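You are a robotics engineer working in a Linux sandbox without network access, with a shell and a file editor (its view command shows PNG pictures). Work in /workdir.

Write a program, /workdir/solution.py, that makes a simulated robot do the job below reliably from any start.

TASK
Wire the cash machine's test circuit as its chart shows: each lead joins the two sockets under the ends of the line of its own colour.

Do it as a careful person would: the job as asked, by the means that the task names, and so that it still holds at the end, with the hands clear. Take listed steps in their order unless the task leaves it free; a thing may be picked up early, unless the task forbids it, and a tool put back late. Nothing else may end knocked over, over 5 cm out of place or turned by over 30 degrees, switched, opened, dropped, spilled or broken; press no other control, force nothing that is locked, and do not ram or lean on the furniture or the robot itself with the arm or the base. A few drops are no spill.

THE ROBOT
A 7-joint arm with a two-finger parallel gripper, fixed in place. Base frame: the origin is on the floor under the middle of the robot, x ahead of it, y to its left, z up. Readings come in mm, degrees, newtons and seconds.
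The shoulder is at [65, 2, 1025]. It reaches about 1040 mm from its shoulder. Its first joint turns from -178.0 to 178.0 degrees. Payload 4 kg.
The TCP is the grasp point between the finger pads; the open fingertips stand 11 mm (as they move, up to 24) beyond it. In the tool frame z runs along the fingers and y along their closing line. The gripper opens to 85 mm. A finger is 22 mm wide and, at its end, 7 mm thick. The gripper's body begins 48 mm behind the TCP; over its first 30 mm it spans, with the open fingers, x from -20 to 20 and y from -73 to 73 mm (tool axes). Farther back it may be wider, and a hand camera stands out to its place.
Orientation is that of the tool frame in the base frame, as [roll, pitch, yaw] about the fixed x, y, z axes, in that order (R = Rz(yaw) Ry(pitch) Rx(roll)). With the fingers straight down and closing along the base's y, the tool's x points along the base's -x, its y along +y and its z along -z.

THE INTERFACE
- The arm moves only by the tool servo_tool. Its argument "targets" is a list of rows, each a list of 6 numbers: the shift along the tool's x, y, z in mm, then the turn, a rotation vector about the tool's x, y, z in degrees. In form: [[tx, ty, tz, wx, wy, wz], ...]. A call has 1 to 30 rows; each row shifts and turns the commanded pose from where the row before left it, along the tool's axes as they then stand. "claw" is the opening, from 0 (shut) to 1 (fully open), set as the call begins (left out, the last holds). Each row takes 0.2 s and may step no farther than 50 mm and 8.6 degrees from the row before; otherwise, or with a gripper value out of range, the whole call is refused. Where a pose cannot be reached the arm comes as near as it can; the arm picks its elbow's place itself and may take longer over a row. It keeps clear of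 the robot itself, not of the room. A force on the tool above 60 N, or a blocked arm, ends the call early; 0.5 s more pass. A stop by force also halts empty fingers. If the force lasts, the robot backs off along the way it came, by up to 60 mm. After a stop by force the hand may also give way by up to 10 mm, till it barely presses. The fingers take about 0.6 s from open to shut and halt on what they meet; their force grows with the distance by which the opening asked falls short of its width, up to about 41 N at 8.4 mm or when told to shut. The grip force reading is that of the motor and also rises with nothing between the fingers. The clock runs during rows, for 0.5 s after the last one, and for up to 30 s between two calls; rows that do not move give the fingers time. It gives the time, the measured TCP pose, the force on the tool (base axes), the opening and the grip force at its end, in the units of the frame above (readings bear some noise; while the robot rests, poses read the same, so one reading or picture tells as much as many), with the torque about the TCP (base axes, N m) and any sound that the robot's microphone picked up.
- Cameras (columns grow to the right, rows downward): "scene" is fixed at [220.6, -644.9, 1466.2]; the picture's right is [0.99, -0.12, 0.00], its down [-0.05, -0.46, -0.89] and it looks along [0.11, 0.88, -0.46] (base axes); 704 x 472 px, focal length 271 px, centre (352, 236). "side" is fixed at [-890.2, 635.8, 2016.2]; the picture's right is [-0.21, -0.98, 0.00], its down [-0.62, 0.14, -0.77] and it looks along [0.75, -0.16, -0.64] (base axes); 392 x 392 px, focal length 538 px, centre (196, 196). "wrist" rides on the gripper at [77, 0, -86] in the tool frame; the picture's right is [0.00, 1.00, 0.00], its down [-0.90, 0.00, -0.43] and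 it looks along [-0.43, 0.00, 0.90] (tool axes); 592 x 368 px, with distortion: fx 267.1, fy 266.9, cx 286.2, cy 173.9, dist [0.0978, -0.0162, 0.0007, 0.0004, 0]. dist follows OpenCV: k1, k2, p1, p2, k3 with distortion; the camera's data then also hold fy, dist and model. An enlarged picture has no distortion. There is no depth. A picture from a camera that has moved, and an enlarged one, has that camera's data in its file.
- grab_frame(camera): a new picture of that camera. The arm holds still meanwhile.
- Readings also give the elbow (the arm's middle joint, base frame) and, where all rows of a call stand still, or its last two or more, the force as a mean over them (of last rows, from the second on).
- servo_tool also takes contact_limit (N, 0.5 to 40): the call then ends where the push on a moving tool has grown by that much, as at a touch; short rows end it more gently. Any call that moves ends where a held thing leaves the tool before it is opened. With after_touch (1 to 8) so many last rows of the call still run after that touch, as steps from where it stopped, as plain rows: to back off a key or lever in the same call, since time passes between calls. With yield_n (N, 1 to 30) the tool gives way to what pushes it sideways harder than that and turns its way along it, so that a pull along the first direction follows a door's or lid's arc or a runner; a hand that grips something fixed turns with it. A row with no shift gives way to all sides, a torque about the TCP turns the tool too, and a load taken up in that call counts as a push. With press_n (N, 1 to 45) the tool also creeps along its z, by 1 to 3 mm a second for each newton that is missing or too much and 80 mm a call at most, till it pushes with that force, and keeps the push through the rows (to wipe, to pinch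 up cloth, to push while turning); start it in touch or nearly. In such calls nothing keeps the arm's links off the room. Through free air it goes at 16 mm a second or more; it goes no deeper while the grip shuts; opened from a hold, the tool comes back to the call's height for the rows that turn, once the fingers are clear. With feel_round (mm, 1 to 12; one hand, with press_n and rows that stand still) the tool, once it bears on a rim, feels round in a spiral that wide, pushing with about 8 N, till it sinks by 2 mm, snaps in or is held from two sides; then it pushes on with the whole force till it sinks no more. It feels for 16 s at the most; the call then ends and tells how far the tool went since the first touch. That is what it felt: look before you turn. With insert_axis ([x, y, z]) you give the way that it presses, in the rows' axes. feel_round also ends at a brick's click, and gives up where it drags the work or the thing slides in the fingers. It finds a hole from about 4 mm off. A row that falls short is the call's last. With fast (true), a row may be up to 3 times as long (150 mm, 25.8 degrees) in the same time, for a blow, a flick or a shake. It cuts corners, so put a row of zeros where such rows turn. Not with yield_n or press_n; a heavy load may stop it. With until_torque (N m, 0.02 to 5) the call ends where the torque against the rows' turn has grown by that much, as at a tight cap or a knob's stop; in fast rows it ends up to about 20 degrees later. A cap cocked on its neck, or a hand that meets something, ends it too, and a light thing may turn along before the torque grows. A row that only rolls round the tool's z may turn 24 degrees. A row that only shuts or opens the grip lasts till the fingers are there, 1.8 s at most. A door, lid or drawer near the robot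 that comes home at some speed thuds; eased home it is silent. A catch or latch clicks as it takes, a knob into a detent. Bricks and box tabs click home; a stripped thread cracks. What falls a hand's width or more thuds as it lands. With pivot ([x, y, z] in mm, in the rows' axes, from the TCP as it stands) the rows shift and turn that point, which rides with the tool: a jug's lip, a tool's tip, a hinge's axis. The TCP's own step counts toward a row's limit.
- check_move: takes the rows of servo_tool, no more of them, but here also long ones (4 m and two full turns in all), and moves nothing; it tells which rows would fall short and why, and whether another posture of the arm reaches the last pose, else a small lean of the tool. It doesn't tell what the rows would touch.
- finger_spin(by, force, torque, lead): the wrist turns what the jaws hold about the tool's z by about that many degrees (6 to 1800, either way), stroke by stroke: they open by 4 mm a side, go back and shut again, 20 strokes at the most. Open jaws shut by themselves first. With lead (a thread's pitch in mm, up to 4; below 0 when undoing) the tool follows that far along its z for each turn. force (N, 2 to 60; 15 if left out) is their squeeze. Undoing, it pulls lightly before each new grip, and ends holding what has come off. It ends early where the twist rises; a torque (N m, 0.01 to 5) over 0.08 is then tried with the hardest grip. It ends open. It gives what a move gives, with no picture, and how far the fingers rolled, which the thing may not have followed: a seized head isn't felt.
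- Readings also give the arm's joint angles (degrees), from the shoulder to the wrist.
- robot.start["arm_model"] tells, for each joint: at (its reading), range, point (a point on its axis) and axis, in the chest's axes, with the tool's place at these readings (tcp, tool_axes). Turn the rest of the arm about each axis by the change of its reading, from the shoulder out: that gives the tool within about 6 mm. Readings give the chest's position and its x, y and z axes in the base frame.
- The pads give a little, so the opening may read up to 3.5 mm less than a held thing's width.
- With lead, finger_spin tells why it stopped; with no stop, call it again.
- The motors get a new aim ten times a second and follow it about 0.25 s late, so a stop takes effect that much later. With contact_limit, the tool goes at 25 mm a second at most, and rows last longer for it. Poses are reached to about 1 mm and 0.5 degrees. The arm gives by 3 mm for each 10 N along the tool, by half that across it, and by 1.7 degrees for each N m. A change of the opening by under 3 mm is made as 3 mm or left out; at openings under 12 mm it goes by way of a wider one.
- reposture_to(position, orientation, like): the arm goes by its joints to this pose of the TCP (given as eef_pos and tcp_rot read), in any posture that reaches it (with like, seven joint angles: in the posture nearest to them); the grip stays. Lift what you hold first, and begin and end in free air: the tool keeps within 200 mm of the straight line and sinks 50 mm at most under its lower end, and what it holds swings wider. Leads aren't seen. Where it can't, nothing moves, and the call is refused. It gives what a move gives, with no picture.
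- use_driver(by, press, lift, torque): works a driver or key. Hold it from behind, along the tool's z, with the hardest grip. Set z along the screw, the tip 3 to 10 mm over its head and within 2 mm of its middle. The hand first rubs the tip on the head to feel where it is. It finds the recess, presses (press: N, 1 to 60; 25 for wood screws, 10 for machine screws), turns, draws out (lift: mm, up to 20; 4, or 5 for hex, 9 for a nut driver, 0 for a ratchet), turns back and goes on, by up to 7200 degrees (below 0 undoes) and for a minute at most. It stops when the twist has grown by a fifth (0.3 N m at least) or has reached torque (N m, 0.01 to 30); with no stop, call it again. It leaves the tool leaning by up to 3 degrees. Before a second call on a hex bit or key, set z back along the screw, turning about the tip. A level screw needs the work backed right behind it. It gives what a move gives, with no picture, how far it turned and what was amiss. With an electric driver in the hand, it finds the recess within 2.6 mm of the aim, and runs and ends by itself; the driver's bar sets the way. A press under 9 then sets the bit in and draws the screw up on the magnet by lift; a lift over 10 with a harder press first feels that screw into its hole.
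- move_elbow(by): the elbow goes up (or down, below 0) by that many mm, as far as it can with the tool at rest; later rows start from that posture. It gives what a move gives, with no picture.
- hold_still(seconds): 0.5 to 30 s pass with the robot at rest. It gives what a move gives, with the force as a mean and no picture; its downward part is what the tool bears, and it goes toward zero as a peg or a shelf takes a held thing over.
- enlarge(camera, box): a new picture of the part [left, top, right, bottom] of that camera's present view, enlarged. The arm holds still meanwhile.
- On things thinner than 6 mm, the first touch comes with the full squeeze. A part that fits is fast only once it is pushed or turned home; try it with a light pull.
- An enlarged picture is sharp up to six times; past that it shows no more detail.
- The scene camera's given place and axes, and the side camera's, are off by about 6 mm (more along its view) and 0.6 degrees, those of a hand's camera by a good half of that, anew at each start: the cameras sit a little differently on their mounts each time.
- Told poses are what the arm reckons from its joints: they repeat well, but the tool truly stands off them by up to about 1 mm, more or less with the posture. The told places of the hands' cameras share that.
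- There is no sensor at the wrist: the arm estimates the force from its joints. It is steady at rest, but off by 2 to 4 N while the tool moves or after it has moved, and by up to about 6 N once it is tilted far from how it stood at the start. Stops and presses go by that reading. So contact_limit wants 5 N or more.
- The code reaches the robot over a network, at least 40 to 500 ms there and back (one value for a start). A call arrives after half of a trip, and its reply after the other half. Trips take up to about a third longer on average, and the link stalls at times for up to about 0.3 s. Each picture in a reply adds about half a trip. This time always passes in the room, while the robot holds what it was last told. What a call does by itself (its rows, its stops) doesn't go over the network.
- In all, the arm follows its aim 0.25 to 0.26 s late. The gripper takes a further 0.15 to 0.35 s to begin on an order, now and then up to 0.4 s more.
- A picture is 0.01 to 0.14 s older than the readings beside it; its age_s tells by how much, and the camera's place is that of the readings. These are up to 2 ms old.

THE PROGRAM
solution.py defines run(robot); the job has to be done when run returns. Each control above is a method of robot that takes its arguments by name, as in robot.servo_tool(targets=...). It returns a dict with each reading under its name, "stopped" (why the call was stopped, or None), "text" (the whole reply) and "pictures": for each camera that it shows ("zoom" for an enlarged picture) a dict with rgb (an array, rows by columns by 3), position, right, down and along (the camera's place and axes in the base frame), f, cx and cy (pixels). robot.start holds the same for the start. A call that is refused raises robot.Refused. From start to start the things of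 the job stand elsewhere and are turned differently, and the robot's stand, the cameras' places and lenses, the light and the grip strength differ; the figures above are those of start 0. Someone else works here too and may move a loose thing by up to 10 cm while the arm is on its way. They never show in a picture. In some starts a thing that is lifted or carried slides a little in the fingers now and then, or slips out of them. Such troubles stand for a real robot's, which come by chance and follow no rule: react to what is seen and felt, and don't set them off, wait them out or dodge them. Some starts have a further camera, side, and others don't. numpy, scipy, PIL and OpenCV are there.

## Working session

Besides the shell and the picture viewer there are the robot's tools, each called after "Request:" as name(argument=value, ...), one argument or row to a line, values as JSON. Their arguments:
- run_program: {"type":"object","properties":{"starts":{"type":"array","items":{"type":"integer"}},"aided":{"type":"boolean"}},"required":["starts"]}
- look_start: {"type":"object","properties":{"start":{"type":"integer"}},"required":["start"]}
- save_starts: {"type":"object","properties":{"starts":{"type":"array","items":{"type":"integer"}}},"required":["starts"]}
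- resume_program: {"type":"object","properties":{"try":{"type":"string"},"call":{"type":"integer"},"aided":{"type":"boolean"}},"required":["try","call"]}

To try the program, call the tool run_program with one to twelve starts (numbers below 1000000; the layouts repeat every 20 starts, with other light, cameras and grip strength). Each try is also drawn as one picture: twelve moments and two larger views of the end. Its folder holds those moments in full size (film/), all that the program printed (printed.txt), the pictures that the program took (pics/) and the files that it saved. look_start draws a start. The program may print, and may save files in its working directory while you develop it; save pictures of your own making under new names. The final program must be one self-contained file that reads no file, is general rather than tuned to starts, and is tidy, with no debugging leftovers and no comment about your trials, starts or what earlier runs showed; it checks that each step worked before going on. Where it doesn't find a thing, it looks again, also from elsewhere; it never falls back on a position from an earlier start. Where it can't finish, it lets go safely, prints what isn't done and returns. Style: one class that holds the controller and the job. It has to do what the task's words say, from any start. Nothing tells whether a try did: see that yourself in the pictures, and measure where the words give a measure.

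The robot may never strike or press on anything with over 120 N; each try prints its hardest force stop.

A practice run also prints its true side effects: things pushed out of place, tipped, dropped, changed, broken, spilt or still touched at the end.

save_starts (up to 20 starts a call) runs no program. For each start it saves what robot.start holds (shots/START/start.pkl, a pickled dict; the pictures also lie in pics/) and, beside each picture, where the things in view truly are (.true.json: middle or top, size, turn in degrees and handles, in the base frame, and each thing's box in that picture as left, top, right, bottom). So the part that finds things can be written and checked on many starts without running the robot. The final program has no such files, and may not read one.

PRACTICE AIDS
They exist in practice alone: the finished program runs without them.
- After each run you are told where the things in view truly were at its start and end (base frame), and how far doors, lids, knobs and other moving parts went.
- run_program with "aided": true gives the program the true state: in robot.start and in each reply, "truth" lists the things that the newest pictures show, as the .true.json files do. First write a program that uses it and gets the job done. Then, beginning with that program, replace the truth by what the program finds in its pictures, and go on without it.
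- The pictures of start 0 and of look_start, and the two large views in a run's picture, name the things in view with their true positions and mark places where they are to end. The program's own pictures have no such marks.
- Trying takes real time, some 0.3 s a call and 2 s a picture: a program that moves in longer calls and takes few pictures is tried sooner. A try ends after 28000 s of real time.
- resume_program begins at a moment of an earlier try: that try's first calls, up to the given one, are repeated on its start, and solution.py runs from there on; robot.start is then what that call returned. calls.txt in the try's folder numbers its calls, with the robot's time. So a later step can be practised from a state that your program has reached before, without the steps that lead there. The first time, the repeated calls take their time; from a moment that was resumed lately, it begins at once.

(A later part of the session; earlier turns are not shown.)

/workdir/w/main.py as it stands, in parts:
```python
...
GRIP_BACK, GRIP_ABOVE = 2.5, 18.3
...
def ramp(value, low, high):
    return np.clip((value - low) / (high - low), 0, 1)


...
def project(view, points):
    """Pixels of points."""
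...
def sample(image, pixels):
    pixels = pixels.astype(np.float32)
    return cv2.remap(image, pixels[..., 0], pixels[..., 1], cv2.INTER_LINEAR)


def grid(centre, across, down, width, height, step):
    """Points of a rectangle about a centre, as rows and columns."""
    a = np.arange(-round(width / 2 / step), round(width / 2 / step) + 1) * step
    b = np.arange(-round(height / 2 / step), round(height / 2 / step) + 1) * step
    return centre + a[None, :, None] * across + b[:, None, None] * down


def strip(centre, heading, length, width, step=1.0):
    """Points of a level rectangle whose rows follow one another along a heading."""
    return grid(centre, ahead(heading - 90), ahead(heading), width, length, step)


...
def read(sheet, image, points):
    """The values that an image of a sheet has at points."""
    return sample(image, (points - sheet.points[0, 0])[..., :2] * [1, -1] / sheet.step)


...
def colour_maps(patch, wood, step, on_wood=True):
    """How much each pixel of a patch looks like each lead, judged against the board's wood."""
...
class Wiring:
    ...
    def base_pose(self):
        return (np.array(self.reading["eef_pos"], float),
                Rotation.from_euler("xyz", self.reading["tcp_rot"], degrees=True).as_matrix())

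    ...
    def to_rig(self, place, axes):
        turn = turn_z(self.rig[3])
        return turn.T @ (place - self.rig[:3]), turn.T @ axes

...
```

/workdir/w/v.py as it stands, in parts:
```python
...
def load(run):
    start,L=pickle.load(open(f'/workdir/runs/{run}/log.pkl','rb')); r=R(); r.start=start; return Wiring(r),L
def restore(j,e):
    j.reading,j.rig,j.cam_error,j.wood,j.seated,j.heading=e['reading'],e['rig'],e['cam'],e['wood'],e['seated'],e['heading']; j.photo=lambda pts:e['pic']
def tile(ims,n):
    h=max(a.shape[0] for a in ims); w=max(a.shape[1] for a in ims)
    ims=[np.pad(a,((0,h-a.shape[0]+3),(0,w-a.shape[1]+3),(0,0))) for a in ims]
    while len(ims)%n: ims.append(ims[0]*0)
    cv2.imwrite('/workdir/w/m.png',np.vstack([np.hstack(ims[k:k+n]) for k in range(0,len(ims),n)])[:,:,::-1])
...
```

View /workdir/w/m.png

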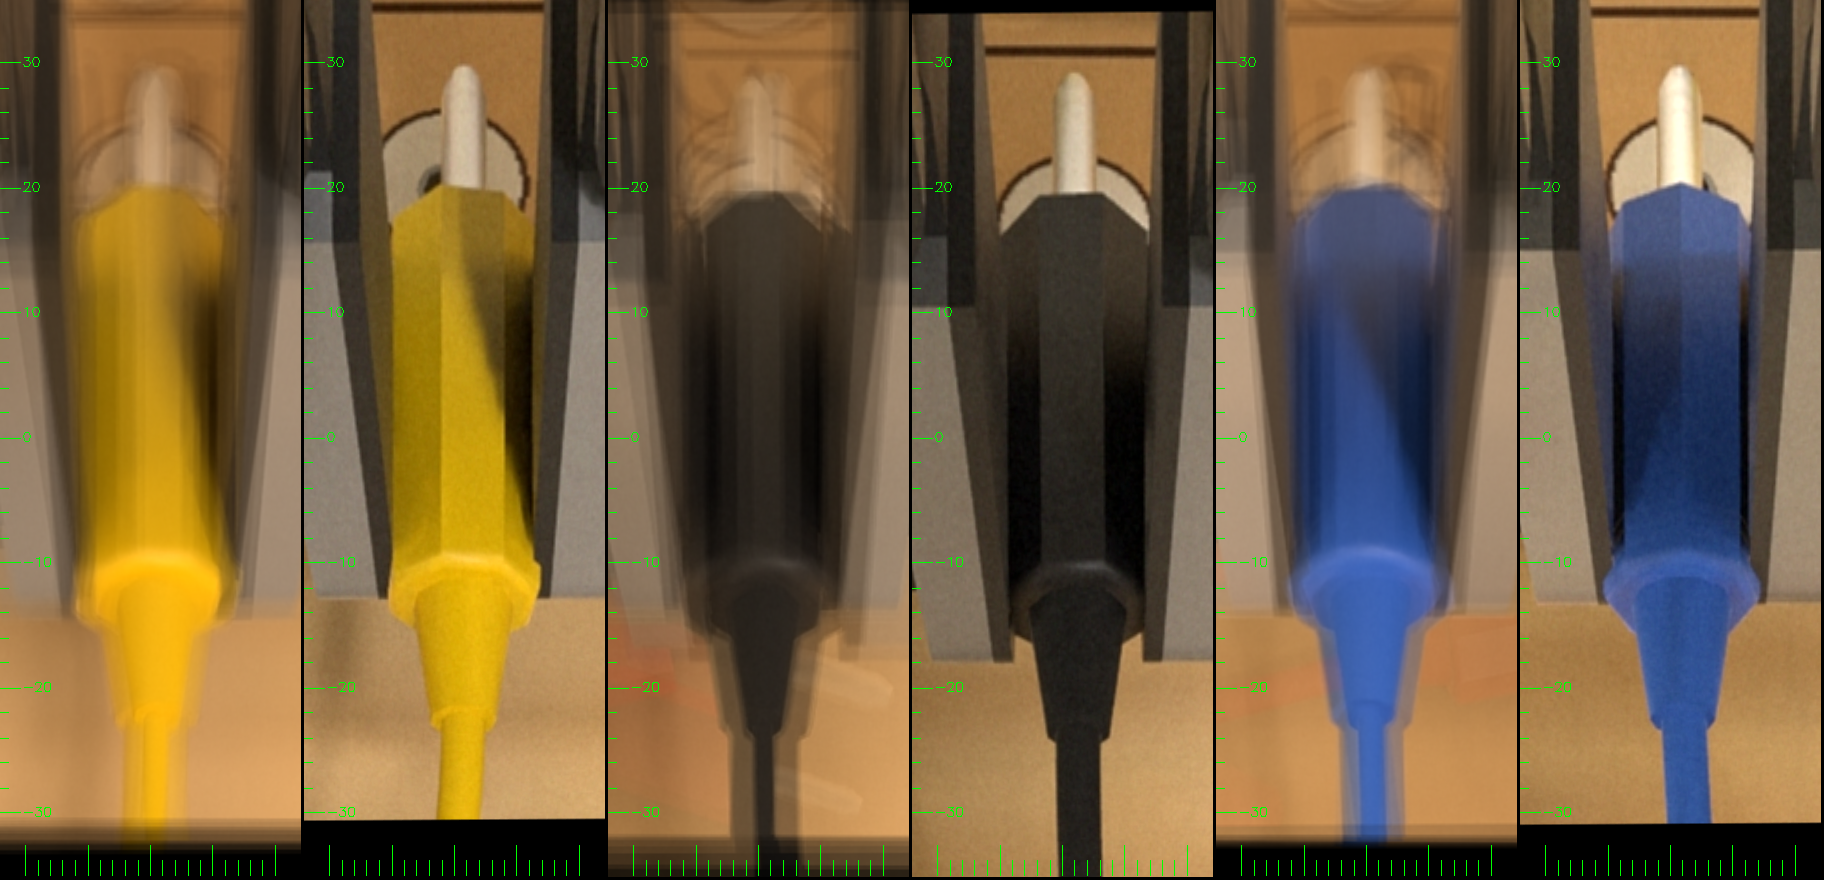

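```bash
cd /workdir/w; cat > c1.py <<'E'
from v import *
import glob,os
def falls(profile,n):
    return np.convolve(profile,np.r_[-np.ones(n),np.ones(n)]/n,'same')
def marks(j,e,colour):
    place,axes=j.to_rig(*j.base_pose()); step=.2
    pts=grid(place+GRIP_ABOVE*axes[:,2]-5*axes[:,0],axes[:,1],axes[:,0],12,72,step)
    s=41-np.arange(len(pts))*step; u=np.arange(-30,31)*step
    view=j.view(e['pic']); patch=sample(view['rgb'],project(view,pts))
    lg=np.log((cv2.GaussianBlur(patch.astype(np.float32),(0,0),1)+3)/j.wood)
    if colour=='black':
        top=np.percentile(lg[...,0],85); own=ramp(top-lg[...,0],.5,.9)
    else: own=colour_maps(patch,j.wood,step,False)[colour]
    rear=own[(s<-18)&(s>-24)]; mid=np.average(u,weights=rear.mean(0)**2+1e-9); a=abs(u-mid)
    Ef=-falls(own[:,a<2.2].mean(1),12)*((s>10)&(s<34)); f=Ef.argmax()
    Es=falls(own[:,(a>1.7)&(a<2.9)].mean(1),5)*((s<s[f]-33)&(s>s[f]-47)&(s>-29)); st=Es.argmax()
    pin=np.linalg.norm(lg[:,a<1].mean(1)-lg[:,(a>2.2)&(a<3.2)].mean(1),axis=1); pin=np.minimum(pin,.25)/.25
    Et=-falls(pin,10)*((s>s[f])&(s<s[f]+14)); t=Et.argmax()
    return s[f],s[st],s[t],Ef[f],Es[st],Et[t],mid
if __name__=='__main__':
  for run in [os.path.basename(p) for p in sorted(glob.glob('../runs/016*'))]:
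    j,L=load(run); out=[]
    for e in L:
        if e['who'][0]=='in_hand':
            restore(j,e); m=marks(j,e,e['args'][0]); out.append((e['args'],m,e['n']))
    print(run,' '.join('%s%s%.1f/%.1f|%.1f/%.1f'%(a[0][0][:3],'*' if a[0][1]>18.7 else ' ',a[1][0]-a[1][1],b[1][0]-b[1][1],a[1][2]-a[1][0],b[1][2]-b[1][0]) for a,b in zip(out[::2],out[1::2])))
    print('    min strength',np.min([o[1][3:6] for o in out],0).round(2),'mid',np.round([np.mean([o[1][6] for o in out]),np.std([o[1][6] for o in out])],2))
E
python3 c1.py
```

```text
016_start0 yel*42.2/42.4|10.2/8.6 yel 42.8/42.8|10.4/11.6 bla 43.4/43.2|10.0/9.6 bla*41.2/41.2|10.0/12.8 blu 41.6/41.6|10.2/11.0 blu 42.4/42.4|10.4/11.8 red 42.6/42.6|9.8/11.8 red 42.2/42.6|9.6/9.0
    min strength [0.71 0.34 0.31] mid [1.04 0.23]
016_start2 yel 42.6/42.8|10.4/10.2 yel 42.6/43.2|10.0/10.6 bla 43.2/42.8|9.8/9.8 bla*40.8/40.8|11.8/13.8 blu*40.8/41.0|10.2/12.0 blu 42.8/42.6|10.0/10.0 red 42.6/42.8|9.4/11.6 red*34.8/35.0|10.8/12.6 red 42.0/41.8|8.8/10.4
    min strength [0.62 0.39 0.39] mid [1.39 0.2 ]
016_start3 yel 43.4/43.6|10.8/10.8 yel 42.6/42.8|9.8/10.0 bla 43.0/43.0|9.8/10.4 bla*41.6/41.4|9.4/13.6 blu*40.6/40.8|9.2/12.8 blu*38.8/39.0|8.8/13.2 red 44.2/44.2|10.0/11.8 red 43.0/43.4|9.6/11.8
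    min strength [0.69 0.27 0.42] mid [-0.65  0.26]
016_start4 bla*42.2/42.2|9.2/8.8 bla 43.2/43.2|9.2/9.4 yel*42.8/43.0|10.0/9.4 yel 43.4/43.6|9.8/9.2 red 43.4/43.6|10.0/12.6 red 43.6/43.8|9.2/8.6 blu*39.8/39.8|10.2/12.8 blu 43.4/43.2|9.8/9.8 blu 36.4/36.6|5.4/10.0 blu 34.0/34.4|4.8/9.6 blu 34.8/34.8|4.8/7.8 blu 34.8/34.6|4.8/10.2 blu 34.4/34.4|4.2/9.6 blu 34.8/35.0|4.2/8.6 blu 34.2/34.0|4.8/8.2 blu 34.8/34.8|5.6/10.6 blu 35.0/35.0|5.2/10.2 blu 35.8/36.0|5.2/9.6
    min strength [0.61 0.08 0.66] mid [-0.26  0.42]
016_start6 bla*41.0/41.0|10.6/13.8 bla*43.0/43.0|10.0/9.6 yel*42.4/43.0|10.0/12.8 yel 42.6/42.6|9.8/10.0 red 43.0/43.2|10.0/9.6 red*41.0/42.2|13.8/8.8 red 42.6/42.2|9.8/10.0 blu*42.2/42.6|10.2/10.0
    min strength [0.72 0.39 0.69] mid [-0.46  0.19]
016_start8 yel 42.2/42.4|10.4/9.6 yel 42.4/42.6|10.0/10.2 bla 42.4/42.6|10.0/11.8 bla*41.2/41.0|9.8/10.4 red 42.2/42.2|9.8/10.2 red*40.4/40.6|12.6/10.6 blu 42.2/42.0|10.2/10.0 blu 42.0/42.0|10.0/11.8
    min strength [0.47 0.42 0.53] mid [-0.33  0.18]
```

```bash
cd /workdir/w; python3 - <<'E'
import glob,re
for f in sorted(glob.glob('../runs/01[456]*/log.txt')):
    T=open(f).read().split('\n'); out=[]
    for i,l in enumerate(T):
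        if l.startswith('> push_home'):
            k=i+1
            while not T[k].startswith('<'): k+=1
            B=T[i+1:k]; a=l.split('[')[1].strip(']').split()
            sn=any('snap' in b for b in B); n=sum('contact_limit' in b for b in B); fr=sum('feel_round' in b for b in B)
            if T[k].endswith('True'): out.append('%s%d%s'%('S' if sn else 'NOSNAP',n,'f%s'%a[2] if fr else ''))
    print(f.split('/')[2],' '.join(out))
E
grep -h snap ../runs/016_start0/log.txt | sed 's/joints allow[^|]*//' | head -3 | cut -c1-300;  grep -A8 "> push_home" ../runs/016_start8/log.txt | sed 's/joints allow[^|]*//' | cut -c1-200 | grep -B3 -A5 feel
```

```text
014_start5 S1 S1 S1 S1 S1 S1 S1 S1
015_start0 S1 NOSNAP3 NOSNAP3 NOSNAP3 S1 S1 S1 S1 S1 S1
015_start1 S1 S1 S1 S1 S1 S1 S1 S1
015_start2 S1 S1 S1 S1 S1 S1
015_start3 S1 S1 S1 S1 S1 S1 S1 S1
015_start4 S1 S1 S1 S1 S1 S2
015_start6 S1 S1 S1 S1 S1
015_start7 S1 S1 S1 S1 S1 S2f18.9 S1 S1
015_start8 S1 S1 S1 S1 S1 S1 S1
015_start9 S1 S1 S1 S1 S1 S2 NOSNAP3f18.3 S1 S1
016_start0 S1 S1 S1 S1 S1 S1 S1 S2f18.6
016_start2 S1 S1 S1 S2f20.0 S2f19.9 S1 S1 S2
016_start3 S1 S1 S1 NOSNAP3 S2f20.0 S2f20.0 S1 S1
016_start4 S1 S1 S1 S1 S1 NOSNAP3 S1 S1
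016_start6 S2f20.2 S1 S1 S1 S1 S1 S1 S1
016_start8 S1 S1 S1 S1 S1 NOSNAP2f20.4 S1 S1 S1
    #94 servo_ {'contact_limit': 22} t157 p[24.8, -17.6, 49.0] aim[24.0, -3.9, 48.7] h0 F[-1.4, -1.0, 0.1] w12.3 j[28, 23] | heard: snap | stopped in row 11: the force on the tool changed by as much as was asked; the commanded pose now lies on the row's line, as far along as the tool got
    #149 servo_ {'contact_limit': 22} t233 p[-119.7, -14.9, 48.3] aim[-120.0, -1.9, 48.5] h0 F[-2.4, 0.4, 0.0] w12.1 j[34, 11] | heard: snap | stopped in row 11: the force on the tool changed by as much as was asked; the commanded pose now lies on the row's line, as far along as the tool got
    #181 servo_ {'contact_limit': 22} t280 p[120.9, -19.1, 48.0] aim[120.0, -6.7, 48.5] h0 F[-2.0, -4.0, 2.1] w12.1 j[26, 32] | heard: snap | stopped in row 11: the force on the tool changed by as much as was asked; the commanded pose now lies on the row's line, as far along as the tool got
    #237 servo_  t336 p[-71.6, -30.4, 49.6] aim[-72.0, -29.9, 50.4] h0 F[0.2, -0.5, -0.5] w12.5 j[28, 20] 
    #238 servo_ {'contact_limit': 22} t338 p[-72.3, -24.3, 45.7] aim[-72.0, 0.3, 50.4] h0 F[1.1, 0.5, 0.9] w12.2 j[28, 19] | stopped in row 9: the force on the tool changed by as much as was asked; th
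    #239 servo_  t339 p[-72.3, -30.2, 50.3] aim[-72.0, -29.9, 50.4] h0 F[1.5, 0.1, 1.3] w12.2 j[28, 19] 
    #240 servo_ {'feel_round': 5} t342 p[-72.3, -14.8, 49.1] aim[-72.0, -29.9, 50.4] h0 F[-0.8, -0.0, -0.7] w12.2 j[28, 17] mean force: [-6.56, -5.84, 1.33] | | the tool went since the first touch: [6
    #241 servo_  t343 p[-72.4, -16.6, 49.1] aim[-72.3, -14.8, 49.1] h0 F[0.0, -2.8, 1.1] w12.5 j[28, 19] 
    #242 servo_ {'contact_limit': 26} t345 p[-72.3, -11.1, 47.7] aim[-72.3, 2.7, 49.1] h0 F[1.3, -25.2, 7.9] w12.2 j[28, 18] 
    #243 servo_  t346 p[-72.3, -11.6, 47.4] aim[-72.3, -11.1, 47.7] h0 F[0.7, 0.0, 0.2] w12.2 j[28, 19] 
< #243 push_home [2 -1.1 20.4] = True
--
```

```bash
cd /workdir/w; grep -E "take_plug|in_hand|push_home.*=" ../runs/016_start2/log.txt | tail -9 | cut -c1-100;  grep -E "take_plug|in_hand|push_home.*=" ../runs/016_start3/log.txt | sed -n 21,24p | cut -c1-100; python3 - <<'E'
from v import *
from c1 import marks
ims=[]
for run in('016_start2','016_start3'):
    j,L=load(run)
    for i,e in enumerate(L):
        if e['who'][0]=='in_hand' and L[i-1]['who'][0]!='in_hand':
            restore(j,e); m=marks(j,e,e['args'][0])
            if m[0]-m[1]<39.5:
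                for q in L[i-1:i+2]: ims.append(cv2.resize(q['pic']['rgb'][::-1,::-1],(474,294)))
tile(ims,3)
E
```

```text
< #310 push_home [0 1.6 18.5] = True
< #334 take_plug [red1.28(114.7,-95.8,6)h-86] = 20.1
< #339 in_hand [red 20.1] = -0.4
< #341 in_hand [red 20.1] = 0.4
< #352 push_home [2 0.4 20.1] = False
< #374 take_plug [red1.36(-79.9,-71.6,6)h-4] = 18.2
< #379 in_hand [red 18.2] = 1.1
< #381 in_hand [red 18.2] = 0.1
< #386 push_home [2 0.1 18.2] = True
< #305 take_plug [blue1.29(263.7,-54.4,6)h-52] = 20.0
< #310 in_hand [blue 20.0] = -1.6
< #312 in_hand [blue 20.0] = -0.6
< #320 push_home [7 -0.6 20.0] = True
```

View /workdir/w/m.png

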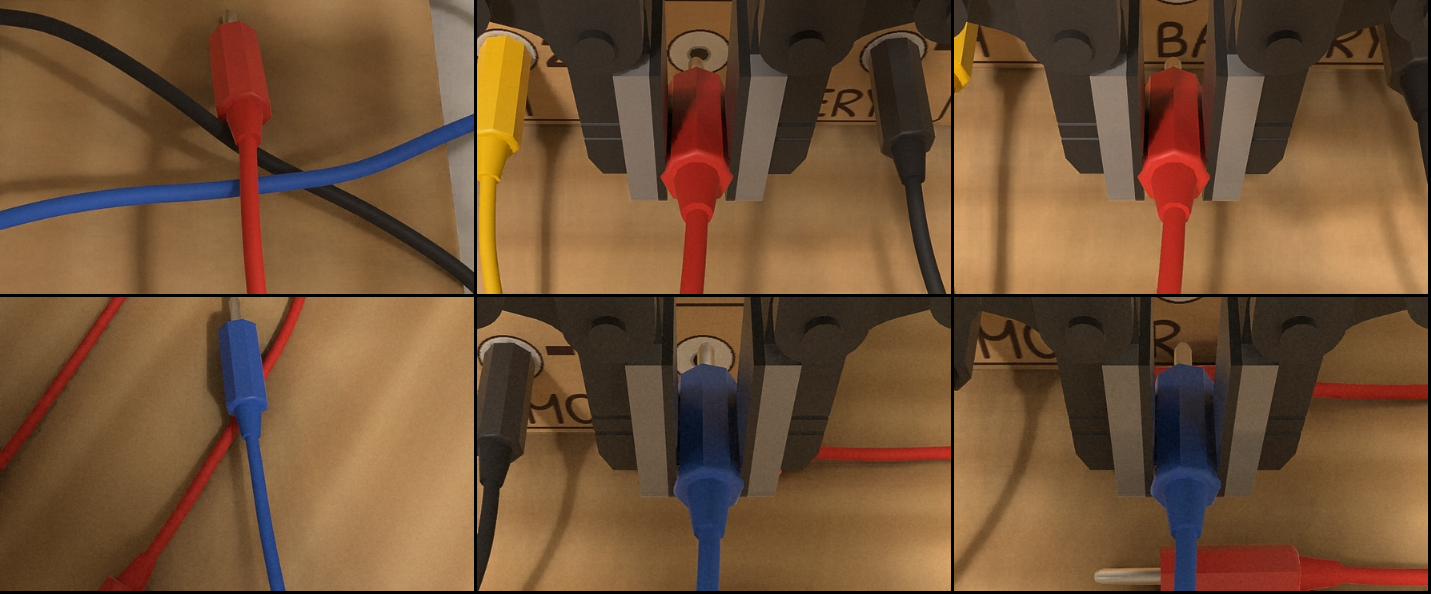

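```bash
cd /workdir && cat w/main.py
```

```text
"""Wire the test circuit as its chart shows."""
from collections import Counter, namedtuple

import cv2
import numpy as np
from scipy.optimize import least_squares
from scipy.spatial.transform import Rotation

# The rig's frame has its origin on the board under the middle of the socket row, x along the row
# to the right, y into the panel and z up.  A heading is a turn about z; 0 faces the panel.
# Lengths are in mm and angles in degrees.
EX, EY, EZ = np.eye(3)
PITCH, SOCKET_Z = 48.0, 30.0
SOCKETS = np.array([[(k - 3.5) * PITCH, 0.0, SOCKET_Z] for k in range(8)])
CHART_DOTS = SOCKETS + [0.0, 56.0, 49.5]
BUTTON = np.array([48.0, 28.0, 62.0])
BOARD_LOW, BOARD_HIGH, BOARD_THICKNESS = np.array([-415.0, -148.0]), np.array([415.0, 65.0]), 16.0
SHELF_HALF_WIDTH, SHELF_FRONT = 432.0, -184.0
BENCH_Z = 755.0
COLOURS = ("red", "yellow", "blue", "black")

# Fixed things as (x from, x to, y from, y to, top): the panel, its parts, the chart and the wall.
FIXTURES = ((-200, 200, 0, 60, 48), (-200, 200, 12, 60, 70), (-205, 205, 54, 62, 165), (-900, 900, 110, 900, 900))
# The nearly shut hand in layers, as (behind, ahead, half width, height over the fingertips).
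HAND = ((11, 11, 23.5, 0), (14, 14, 47, 40), (20, 20, 66, 60), (97, 54, 40, 108))
FINGER_REACH, NARROW, CAMERA = 24.0, 17.0, np.array([77.0, 0.0, -86.0])
SHOULDER, ARM_LENGTH, HAND_LENGTH = np.array([65.0, 0.0, 1025.0]), 725.0, 306.0

# A plug's place is the middle of its body, and it heads the way its pin points.
PLUG_RADIUS, HALF_BODY, PIN, TAIL, CABLE_LENGTH = 6.0, 14.0, 14.0, 24.0, 290.0
GRIP_BACK, GRIP_ABOVE = 2.5, 18.3
SURVEY_Z, HOVER_ABOVE, CARRY_Z, UNROLL_Z, LANE_Y = 240.0, 94.0, 75.0, 180.0, -70.0

Plug = namedtuple("Plug", "score colour at heading")
Sheet = namedtuple("Sheet", "points step maps")     # colour maps of a level rectangle, seen from above


class Stuck(Exception):
    """The job can't go on."""


def turn_z(angle):
    return Rotation.from_euler("z", angle, degrees=True).as_matrix()


def ahead(heading):
    return np.array([-np.sin(np.radians(heading)), np.cos(np.radians(heading)), 0.0])


def wrap(angle):
    return (angle + 180) % 360 - 180


def ramp(value, low, high):
    return np.clip((value - low) / (high - low), 0, 1)


def tool_axes(heading):
    """Fingers straight down, the tool's -x along the heading."""
    return turn_z(heading) @ np.array([[0.0, -1.0, 0.0], [-1.0, 0.0, 0.0], [0.0, 0.0, -1.0]])


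def project(view, points):
    """Pixels of points."""
    q = (np.asarray(points, float) - view["at"]) @ view["axes"].T
    depth = np.maximum(q[..., 2], 1.0)
    x, y = np.clip(q[..., 0] / depth, -2, 2), np.clip(q[..., 1] / depth, -2, 2)
    k1, k2, p1, p2, _ = view["dist"]
    r2 = x * x + y * y
    gain = 1 + r2 * (k1 + k2 * np.minimum(r2, 2.0))
    x, y = (x * gain + 2 * p1 * x * y + p2 * (r2 + 2 * x * x),
            y * gain + p1 * (r2 + 2 * y * y) + 2 * p2 * x * y)
    lens = view["lens"]
    return np.stack([lens[0, 2] + lens[0, 0] * x, lens[1, 2] + lens[1, 1] * y], -1)


def cast(view, pixels, level):
    """Where the rays of pixels come down to a level."""
    flat = cv2.undistortPoints(np.asarray(pixels, float).reshape(-1, 1, 2), view["lens"], view["dist"])[:, 0]
    rays = np.c_[flat, np.ones(len(flat))] @ view["axes"]
    return view["at"] + rays * ((level - view["at"][2]) / rays[:, 2])[:, None]


def sample(image, pixels):
    pixels = pixels.astype(np.float32)
    return cv2.remap(image, pixels[..., 0], pixels[..., 1], cv2.INTER_LINEAR)


def grid(centre, across, down, width, height, step):
    """Points of a rectangle about a centre, as rows and columns."""
    a = np.arange(-round(width / 2 / step), round(width / 2 / step) + 1) * step
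    b = np.arange(-round(height / 2 / step), round(height / 2 / step) + 1) * step
    return centre + a[None, :, None] * across + b[:, None, None] * down


def strip(centre, heading, length, width, step=1.0):
    """Points of a level rectangle whose rows follow one another along a heading."""
    return grid(centre, ahead(heading - 90), ahead(heading), width, length, step)


def corners(low, high):
    return np.array([[x, y, z] for x in (low[0], high[0]) for y in (low[1], high[1]) for z in (low[2], high[2])], float)


def hidden(points, eye, low, high):
    """Which points a box hides from an eye."""
    ways = points - eye + 1e-9
    near, far = (low - eye) / ways, (high - eye) / ways
    return np.minimum(near, far).max(-1) < np.minimum(np.maximum(near, far).min(-1), 1)


def read(sheet, image, points):
    """The values that an image of a sheet has at points."""
    return sample(image, (points - sheet.points[0, 0])[..., :2] * [1, -1] / sheet.step)


def peak(score):
    """The row and column of an image's highest hill, between pixels."""
    rows, columns = np.indices(score.shape)
    row, column = np.unravel_index(score.argmax(), score.shape)
    weight = np.clip(score - score.max() + 0.03, 0, None) * (np.hypot(rows - row, columns - column) < 8)
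    return np.average(rows, weights=weight), np.average(columns, weights=weight)


def find_ring(view, centre, reach):
    """The middle of the white socket ring near a point of the panel's face, and how well it matches."""
    step = 0.25
    radius = np.linalg.norm(grid(np.zeros(3), EX, EZ, 20, 20, step / 4), axis=2)
    ring = np.select([radius < 2.3, radius < 3, radius < 7.6, radius < 8.2], [0.15, 0.6, 1.0, 0.1], 0.45)
    ring = cv2.GaussianBlur(ring.astype(np.float32), (0, 0), 1.2 / step)[::4, ::4].copy()
    patch = sample(view["rgb"], project(view, grid(centre, EX, -EZ, 20 + 2 * reach, 20 + 2 * reach, step)))
    score = cv2.matchTemplate(patch[..., 2].astype(np.float32), ring, cv2.TM_CCOEFF_NORMED)
    row, column = peak(score)
    return centre + (column * step - reach) * EX - (row * step - reach) * EZ, score.max()


def colour_maps(patch, wood, step, on_wood=True):
    """How much each pixel of a patch looks like each lead, judged against the board's wood."""
    smooth = cv2.GaussianBlur(patch.astype(np.float32), (0, 0), 0.4 / step)
    red, green, blue = cv2.split(np.log((smooth + 3) / wood).astype(np.float32))
    bright, grey, window = np.maximum(red, green), blue - red, np.ones((int(22 / step) | 1,) * 2)
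    darker = cv2.morphologyEx(bright, cv2.MORPH_BLACKHAT, window)
    greyer = cv2.morphologyEx(np.clip(grey, 0, 0.5), cv2.MORPH_TOPHAT, window)
    maps = {"red": ramp(red - green, 0.25, 0.55), "blue": ramp(grey, 0.65, 1.15)}
    maps["yellow"] = ramp(green - blue, 0.35, 0.7) * (1 - maps["red"]) * (1 - on_wood * ramp(darker, 0.4, 0.75))
    in_light = ramp(darker + np.where(on_wood, 1.2 * greyer, -0.1), 0.7, 1.05) * ramp(grey, -0.35, -0.1)
    in_shadow = on_wood * ramp(grey, 0.1, 0.22) * ramp(-bright, 0.85, 1.1)
    coloured = cv2.dilate(np.maximum(maps["red"], maps["blue"]), np.ones((int(2 / step) | 1,) * 2))
    maps["black"] = np.maximum(in_light, in_shadow) * (1 - coloured)
    return {colour: image.astype(np.float32) for colour, image in maps.items()}


def plug_template(heading, step):
    """Weights that reward a body with its cable behind it and bare ground beside and ahead of it."""
    local = grid(np.zeros(3), EX, -EY, 70, 70, step) @ turn_z(heading)
    aside, along = abs(local[..., 0]), local[..., 1]

    def box(back, front, inner, outer):
        inside = np.minimum.reduce([along - back, front - along, aside - inner, outer - aside])
        inside = ramp(inside, -step / 2, step / 2)
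        return inside / inside.sum()

    return (box(-15.5, 16.5, -9, 6) - 0.7 * box(-16, 16, 7, 11) - 0.5 * box(17, 23, -9, 6)
            + 0.4 * box(-34, -17, -9, 2) - 0.3 * box(-26, -17, 5, 9)).astype(np.float32)


def match_plugs(sheet, colour, headings, count):
    """The places in a sheet, best first, that look most like a plug of a colour."""
    scores = np.array([cv2.filter2D(sheet.maps[colour], -1, plug_template(heading, sheet.step),
                                    borderType=cv2.BORDER_CONSTANT) for heading in headings])
    best, plugs = scores.max(0), []
    for _ in range(count):
        row, column = peak(best)
        heading = headings[scores[:, round(row), round(column)].argmax()]
        at = sheet.points[0, 0] + sheet.step * (column * EX - row * EY)
        plugs.append(Plug(float(best.max()), colour, at, wrap(heading)))
        offsets = abs((sheet.points - at) @ turn_z(heading))
        best[(offsets[..., 0] < 10) & (offsets[..., 1] < 32)] = -1
    return plugs


def any_lead(sheet):
    return np.maximum.reduce(list(sheet.maps.values()))


def trace_cable(sheet, colour, point, heading):
    """Points of a cable, 5 mm apart, from a point on against its heading; each with its heading back to there."""
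    image = cv2.GaussianBlur(np.maximum(sheet.maps[colour], 0.3 * any_lead(sheet)), (0, 0), 1.2 / sheet.step)
    bends, cable, blind = np.arange(-36, 37, 4), [], 0
    while len(cable) < CABLE_LENGTH / 5 and blind < 14:
        rays = np.array([point - np.arange(3, 15)[:, None] * ahead(heading + bend) for bend in bends])
        support = read(sheet, image, rays).mean(1)
        heading += bends[(support - 0.002 * abs(bends)).argmax()]
        point = point - 5 * ahead(heading)
        blind = 0 if read(sheet, image, point[None, None]) > 0.4 else blind + (1 if support.max() > 0.15 else 3)
        cable.append((point, heading, blind))
    while cable and cable[-1][2]:
        cable.pop()
    return [step[:2] for step in cable]


def lies_under(sheet, colour, other):
    """Whether a lead is seen in pieces, with another lead between them."""
    mask = (sheet.maps[colour] > 0.6).astype(np.uint8)
    count, labels, stats, _ = cv2.connectedComponentsWithStats(mask, connectivity=4)
    near = sum(cv2.dilate((labels == k).astype(np.uint8), np.ones((15, 15)))
               for k in range(1, count) if stats[k, 4] > 60)
    return ((near > 1) * sheet.maps[other]).sum() > 6


def clutter(sheet, centre, heading, inner):
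    """How much of any lead lies where the fingers would come down, from that far off their middle outward."""
    outer = NARROW / 2 + 8.5
    return sum(read(sheet, any_lead(sheet), strip(centre + side * (inner + outer) / 2 * ahead(heading - 90),
                                                  heading, 24, outer - inner)).mean() for side in (-1, 1))


def bare_distance(sheet, but=None):
    """An image of the distance to the nearest lead, but for the one of a colour."""
    bare = np.maximum.reduce([image for colour, image in sheet.maps.items() if colour != but]) < 0.6
    return cv2.distanceTransform(bare.astype(np.uint8), cv2.DIST_L2, 5) * sheet.step


def on_board(points, margin):
    return ((BOARD_LOW - margin < points[..., :2]) & (points[..., :2] < BOARD_HIGH + margin)).all(-1)


def ground(point):
    """The level of the board, or of the shelf beside it, under a point."""
    return 0.0 if on_board(point, 3) else -BOARD_THICKNESS


def clearance(point, heading):
    """The room between the fixtures and a hand whose fingertips are down at a point."""
    room = np.inf
    for behind, before, half_width, height in HAND:
        layer = strip(point + (before - behind) / 2 * ahead(heading), heading, behind + before, 2 * half_width, 3.0)
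        x, y = layer[..., 0], layer[..., 1]
        for x0, x1, y0, y1, top in FIXTURES:
            if ground(point) + height < top:
                room = min(room, np.hypot(x - np.clip(x, x0, x1), y - np.clip(y, y0, y1)).min())
    return room


def grip_point(plug):
    return plug.at - GRIP_BACK * ahead(plug.heading)


def at_height(point, z):
    return np.array([point[0], point[1], z], float)


class Wiring:
    def __init__(self, robot):
        self.robot = robot
        self.reading = robot.start
        self.rig = np.zeros(4)          # x, y, z and turn of the rig's frame in the base frame
        self.cam_error = np.zeros(6)    # shift and turn of the hand camera, in its own axes
        self.aim = self.base_pose()     # the commanded pose
        self.heading = 0.0              # the commanded heading, counted through whole turns
        self.wood = None                # the board's colour
        self.chart = []                 # the colour that belongs in each socket
        self.seated = set()             # the sockets that hold their plug
        self.board = None               # the newest sheet of the whole board
        self.setbacks = Counter()       # failed steps of each lead since its last success
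        self.pinched = {colour: [] for colour in COLOURS}       # where each cable has been taken

    # ---- frames and pictures

    def base_pose(self):
        return (np.array(self.reading["eef_pos"], float),
                Rotation.from_euler("xyz", self.reading["tcp_rot"], degrees=True).as_matrix())

    def to_base(self, place, axes):
        turn = turn_z(self.rig[3])
        return turn @ place + self.rig[:3], turn @ axes

    def to_rig(self, place, axes):
        turn = turn_z(self.rig[3])
        return turn.T @ (place - self.rig[:3]), turn.T @ axes

    def place(self):
        """The measured place of the tool in the rig's frame."""
        return self.to_rig(*self.base_pose())[0]

    def commanded(self, about=None):
        """The commanded place in the rig's frame, and the heading, within half a turn of a given or the last one."""
        place, axes = self.to_rig(*self.aim)
        about = self.heading if about is None else about
        return place, about + wrap(np.degrees(np.arctan2(-axes[1, 1], -axes[0, 1])) - about)

    def view(self, picture, rig=None, cam_error=None):
        """A picture with its camera's corrected place and axes in the rig's frame."""
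        rig = self.rig if rig is None else rig
        error = self.cam_error if cam_error is None else cam_error
        axes = np.array([picture["right"], picture["down"], picture["along"]], float)
        at = np.array(picture["position"], float) + error[:3] @ axes
        axes = Rotation.from_rotvec(error[3:], degrees=True).as_matrix() @ axes
        turn = turn_z(rig[3])
        lens = np.array([[picture["f"], 0, picture["cx"] - 0.5],
                         [0, picture.get("fy", picture["f"]), picture["cy"] - 0.5], [0, 0, 1.0]])
        return {"at": (at - rig[:3]) @ turn, "axes": axes @ turn, "lens": lens, "rgb": picture["rgb"],
                "dist": np.array(picture.get("dist", np.zeros(5)), float)}

    def hand_view(self):
        """The hand camera as it stands now, without a new picture."""
        first = self.robot.start["pictures"]["wrist"]
        start_axes = Rotation.from_euler("xyz", self.robot.start["tcp_rot"], degrees=True).as_matrix()
        place, axes = self.base_pose()
        turn = axes @ start_axes.T
        moved = {key: turn @ first[key] for key in ("right", "down", "along")}
        moved["position"] = place + turn @ (first["position"] - np.array(self.robot.start["eef_pos"]))
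        return self.view({**first, **moved})

    def photo(self, points):
        """A picture from the hand camera, enlarged as far as still holds the points."""
< truncated lines 318-590 >
...      self.raise_elbow()
        return {colour: [plug._replace(at=plug.at + ground(plug.at) * EZ)
                         for plug in match_plugs(self.board, colour, np.arange(0, 360, 10), len(self.sockets(colour, False)))
                         if plug.score > 0.75]
                for colour in COLOURS if self.sockets(colour, False)}

    def look_down(self, point, heading):
        """A fine sheet of the surroundings of a point, from over it with the fingers ready; None if out of reach."""
        above = point + HOVER_ABOVE * EZ
        if self.reachable(above)[2] < above[2] - 25 or not self.fly(above, heading, opening=NARROW):
            return None
        return self.sheet(point, 90, 90, 0.5, self.seated if point[2] < SOCKET_Z else ())

    def grippable(self, sheet, plug):
        point = grip_point(plug)
        return (self.hand_heading(point, plug.heading) is not None and clearance(point, plug.heading) > 3
                and clutter(sheet, point, plug.heading, PLUG_RADIUS + 3) < 0.55)

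    def choose_lead(self, plugs):
        """The lead to work on: one that is begun, else one that lies on top, spans wide and has a free way."""
        def cost(colour):
            left, right = SOCKETS[[k for k, wanted in enumerate(self.chart) if wanted == colour], 0]
            others = [plug.at[0] for other in plugs if other != colour for plug in plugs[other]]
            way = [left, right] + [plug.at[0] for plug in plugs[colour]]
            crossed = sum((min(way) < x < max(way)) + 2 * (left - 25 < x < right + 25) for x in others)
            covered = any(lies_under(self.board, colour, other) for other in plugs if other != colour)
            return (20 * len(self.sockets(colour, False)) + 16 * covered + crossed - (right - left) / 8
                    + 4 * self.setbacks[colour] + 5 * (not plugs[colour]))

        return min(plugs, key=cost)

    def socket_for(self, plug):
        """The open socket that leaves the lead in a loop without a twist."""
        sockets = self.sockets(plug.colour, False)
        middle = np.average(self.board.points.reshape(-1, 3), 0, self.board.maps[plug.colour].ravel())
        return sockets[0] if (middle - plug.at) @ ahead(plug.heading - 90) > 0 else sockets[-1]

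    def loose_end(self, colour, plug):
        """Points of a lead's cable from its loose end on, each with its heading and its length from that end."""
        if plug is not None:
            cable = trace_cable(self.board, colour, plug.at - TAIL * ahead(plug.heading), plug.heading)
            return [(point, heading, 5.0 * n) for n, (point, heading) in enumerate(cable, 1)]
        for socket in self.sockets(colour, True):
            across = strip(at_height(SOCKETS[socket], PLUG_RADIUS) - 36 * EY, 0, 0, 30)
            own = read(self.board, self.board.maps[colour], across)[0] + 1e-6
            cable = trace_cable(self.board, colour, np.average(across[0], 0, own), 0.0)
            return [(point, heading + 180, CABLE_LENGTH - 5.0 * n) for n, (point, heading) in enumerate(cable, 1)][::-1]
        return []

    def open_place(self, colour, point, heading, length):
        """Where to put down a lead that is held so far behind its plug's middle, for the plug to lie free."""
        bare = bare_distance(self.board, but=colour)
        spots = grid(np.array([0, -105, PLUG_RADIUS]), EX, EY, 780, 110, 10).reshape(-1, 3)
        options = []
        for turned in range(-120, 121, 15):
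            plugs = spots + length * ahead(turned)
            room = read(self.board, bare, plugs[:, None] + np.arange(-24, 25, 8)[:, None] * ahead(turned)).min(1)
            cost = (0.5 * np.linalg.norm((spots - point)[:, :2], axis=1) + 0.6 * abs(wrap(turned - heading))
                    - 6 * np.minimum(room, 24) + 5 * np.maximum(abs(plugs[:, :2] - [0, -90]) - [370, 20], 0).sum(1))
            for socket in self.sockets(colour, True):
                tail = SOCKETS[socket] - (HALF_BODY + TAIL) * EY
                cost += 5 * np.maximum(np.linalg.norm(spots - tail, axis=1) + length - (CABLE_LENGTH - 50), 0)
                cost += 0.6 * abs(turned + 0.25 * (plugs[:, 0] - tail[0]))
            options.append((cost.min(), spots[cost.argmin()], turned))
        return min(options, key=lambda option: option[0])[1:]

    # ---- handling

    def pinch(self, point, heading, z):
        """Lower the open fingers round a point to the height z, or onto what lies low there, and shut them."""
        self.go(at_height(point, z + 40), heading, step=25)
        self.settle(at_height(point, z + 40), heading, 1.3)
        if not self.go(at_height(point, z), heading, step=4, contact_limit=6):
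            if self.place()[2] > max(z, FINGER_REACH) + 5.5:
                return None
            self.go(at_height(point, self.place()[2] + 0.5), heading)
        self.set_fingers(0)
        return self.reading["gripper_width"]

    def let_go(self):
        """Open the fingers where they are and lift them clear."""
        self.set_fingers(NARROW + 4)
        self.go(self.place() + 20 * EZ, self.heading, step=10)
        self.go(at_height(self.place(), max(110, self.place()[2])), self.heading)

    def set_down(self, point, heading):
        """Carry what is held to a point, lower it to the board and let go."""
        angle = self.wrist_angle(point, heading)
        heading += np.clip(angle, -168, 168) - angle
        if self.go(at_height(point, self.place()[2]), heading, step=10, contact_limit=12):
            self.go(at_height(point, ground(point) + FINGER_REACH + 1.5), heading, step=4, contact_limit=6)
        else:
            self.go(at_height(self.place(), FINGER_REACH + 6), self.heading, step=4, contact_limit=6)
        self.let_go()

    def take_cable(self, colour, point, heading):
        """Pinch a lead's cable where it runs along a heading near a point."""
        point = at_height(point, ground(point) + 2)
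        sheet = self.look_down(point, heading)
        if sheet is None:
            return False
        image = cv2.GaussianBlur(sheet.maps[colour], (0, 0), 3)
        lines = [(point + aside * ahead(heading - 90), heading + turn)
                 for aside in np.arange(-12, 12.1, 0.5) for turn in (-15, -8, 0, 8, 15)]
        support = [read(sheet, image, strip(middle, turned, 20, 0)).mean() for middle, turned in lines]
        if max(support) < 0.4:
            return False
        point, heading = lines[np.argmax(support)]
        width = self.pinch(point, heading, ground(point) + FINGER_REACH + 0.3)
        if width is None or not 1 < width < 5.5:
            self.let_go()
            return False
        return True

    def free(self, colour, plug):
        """Take a lead by its cable near a plug that can't be gripped or isn't seen, and lay that plug in the open."""
        options = []
        for point, along, length in self.loose_end(colour, plug):
            mine = read(self.board, self.board.maps[colour], strip(point, along, 24, 0)).mean()
            cost = 0.1 * length + 60 * clutter(self.board, point, along, 5) + 30 * (1 - mine)
            cost += 6 * sum(np.linalg.norm(point - tried) < 15 for tried in self.pinched[colour])
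            for heading in (wrap(along), wrap(along + 180)):
                if length > 12 and abs(self.wrist_angle(point, heading)) < 155 and clearance(point, heading) > 6:
                    options.append((cost + abs(heading) / 60, point, heading, along, length))
        if not options:
            return False
        _, point, heading, along, length = min(options, key=lambda option: option[0])
        self.pinched[colour].append(point)
        if not self.take_cable(colour, point, heading):
            return False
        goal, turned = self.open_place(colour, point, along, min(length, 80) + TAIL)
        lifted = at_height(self.place(), FINGER_REACH + 30 + 0.6 * min(length, 100))
        self.go(lifted, self.heading, step=5, contact_limit=12)
        self.go(self.place() + min(-55 - lifted[1], 0) * EY, self.heading, step=10, contact_limit=12)
        self.set_down(goal, self.heading + wrap(turned - along))
        return True

    def in_hand(self, colour, below):
        """How far ahead of the tool the held plug's middle is, if its axis is so far below; None if it isn't seen."""
        place, axes = self.to_rig(*self.base_pose())
        step = 0.25
        points = grid(place + (below - PLUG_RADIUS) * axes[:, 2] - 14 * axes[:, 0], axes[:, 1], -axes[:, 0], 8, 36, step)
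        view = self.view(self.photo(np.r_[points[::8, 0], [place + below * axes[:, 2] + 30 * axes[:, 0]]]))
        patch = sample(view["rgb"], project(view, points))
        if colour == "black":
            red = np.log((patch[..., 0] + 3.0) / self.wood[0])
            image = ramp(-red, -np.percentile(red, 80) + 0.35, -np.percentile(red, 80) + 0.7)
        else:
            image = colour_maps(patch, self.wood, step)[colour]
        profile = image.mean(1)
        edge = np.convolve(profile, np.r_[-np.ones(16), np.ones(16)] / 16, "valid")
        if edge.max() < 0.4:
            return None
        return 14 - 18 + (edge.argmax() + 15.5) * step - HALF_BODY

    def push_home(self, socket, forward, below):
        """Push the held plug, which sits so far ahead of the tool and below it, into a socket."""
        touch = SOCKETS[socket] + [0, -(forward + HALF_BODY + PIN), below]
        for limit in (22, 26, 32):
            depth = self.place()[1] - touch[1]
            line = touch if depth < 3 else self.place() - depth * EY
            self.go(line + max(depth, -3) * EY, 0, step=5)
            self.go(line + (PIN + limit * 0.6) * EY, 0, step=3, contact_limit=limit)
            depth, snapped = self.place()[1] - touch[1], "snap" in str(self.reading.get("heard"))
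            if snapped or depth > PIN - 1:
                self.go(self.place(), 0)
                return True
            if depth < 3:
                self.go(touch - 3 * EY, 0)
                self.settle(touch - 3 * EY, 0, 1.5)
                self.servo([[0.0] * 6] * 5, press_n=22, feel_round=5, insert_axis=[-1, 0, 0])
                self.aim = self.base_pose()
                if self.place()[1] - touch[1] < 3:
                    return False
        return False

    def take_plug(self, plug):
        """Grip a lying plug; gives how far its axis is below the tool, or None."""
        point, z = grip_point(plug), plug.at[2] + GRIP_ABOVE
        width = self.pinch(point, self.hand_heading(point, plug.heading), z)
        if width is None or abs(width - 2 * PLUG_RADIUS - 0.2) > 1.0:
            self.let_go()
            return None
        return GRIP_ABOVE + (self.place()[2] - z) / 2

    def holds_plug(self):
        return self.reading["gripper_width"] > 9

    def put_away(self, colour):
        """Lay the held plug in the open, to be taken anew."""
        if not self.holds_plug():
            return self.let_go()
        here = self.place()
        self.go(at_height(here, max(here[2], CARRY_Z)), self.heading, step=15)
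        self.set_down(*self.open_place(colour, here, self.heading, GRIP_BACK))

    def plug_in(self, colour, socket, below):
        """Carry the held plug before its socket and push it home."""
        here, heading = self.place(), self.heading
        height = CARRY_Z if self.sockets(colour, True) else UNROLL_Z
        before = SOCKETS[socket] + [0, -(GRIP_BACK + HALF_BODY + PIN + 14), below]
        way = [(at_height(here, height), heading), (np.array([here[0], min(here[1], LANE_Y), height]), heading),
               (np.array([before[0], LANE_Y, height]), 0), (at_height(before, CARRY_Z), 0)]
        for stop in way + [(before, 0)]:
            if not (self.go(*stop, step=20) and self.holds_plug()):
                break
            if stop[0][1] == before[1]:
                forward = self.in_hand(colour, below)
                if forward is None or not -2 < forward < 10:
                    break
        else:
            self.settle(before, 0, 1.0)
            if self.push_home(socket, forward, below):
                self.let_go()
                return True
            self.go(before, 0, step=5)
        self.put_away(colour)
        return False

    def check_socket(self, socket):
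        """Look whether a socket holds its plug right home; one that stands out is pushed further or drawn out."""
        colour, home = self.chart[socket], SOCKETS[socket] - HALF_BODY * EY
        self.seated.discard(socket)
        for attempt in range(3):
            sheet = self.look_down(home - GRIP_BACK * EY, 0)
            if sheet is None:
                continue
            near = sheet._replace(maps={colour: sheet.maps[colour] * (abs(sheet.points[..., 0] - home[0]) < 12)})
            plug = match_plugs(near, colour, np.arange(-6, 7, 3), 1)[0]
            if plug.score < 0.65 or abs(plug.at[0] - home[0]) > 3 or plug.at[1] < home[1] - PIN:
                return False
            if plug.at[1] > home[1] - 1.5:
                self.seated.add(socket)
                return True
            if self.pinch(grip_point(plug._replace(heading=0)), 0, SOCKET_Z + GRIP_ABOVE) is None:
                self.let_go()
            elif attempt < 2:
                self.push_home(socket, plug.at[1] - self.place()[1], self.place()[2] - SOCKET_Z)
                self.let_go()
            else:
                self.go(self.place() - 30 * EY, 0, step=3)
                self.put_away(colour)
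        return False

    # ---- the job

    def advance(self):
        """Look at the board and do the next step: plug one end in, or lay it free."""
        plugs = self.survey()
        colour = self.choose_lead(plugs)
        plug = min(plugs[colour], key=lambda p: p.at[1] + 100 * (not self.grippable(self.board, p)), default=None)
        self.setbacks[colour] += 1
        if plug is not None and self.grippable(self.board, plug):
            point, socket = grip_point(plug), self.socket_for(plug)
            sheet = self.look_down(point, self.hand_heading(point, plug.heading))
            if sheet is not None:
                near = match_plugs(sheet, colour, plug.heading + np.arange(-20, 21, 2), 1)[0]
                if near.score < 0.8 or np.linalg.norm(near.at - plug.at) > 15:
                    if self.setbacks[colour] % 2:
                        return
                elif self.grippable(sheet, near) and (below := self.take_plug(near)):
                    if self.plug_in(colour, socket, below) and self.check_socket(socket):
                        self.setbacks[colour] = 0
                    return
        self.free(colour, plug)

    def wire(self):
        self.find_rig()
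        self.calibrate()
        self.read_chart()
        for _ in range(22):
            if len(self.seated) < len(SOCKETS):
                self.advance()
            elif all([self.check_socket(k) for k in range(len(SOCKETS))]):
                break
        self.fly(np.array([0, -90, SURVEY_Z]), 0, opening=85)


def run(robot):
    Wiring(robot).wire()
```

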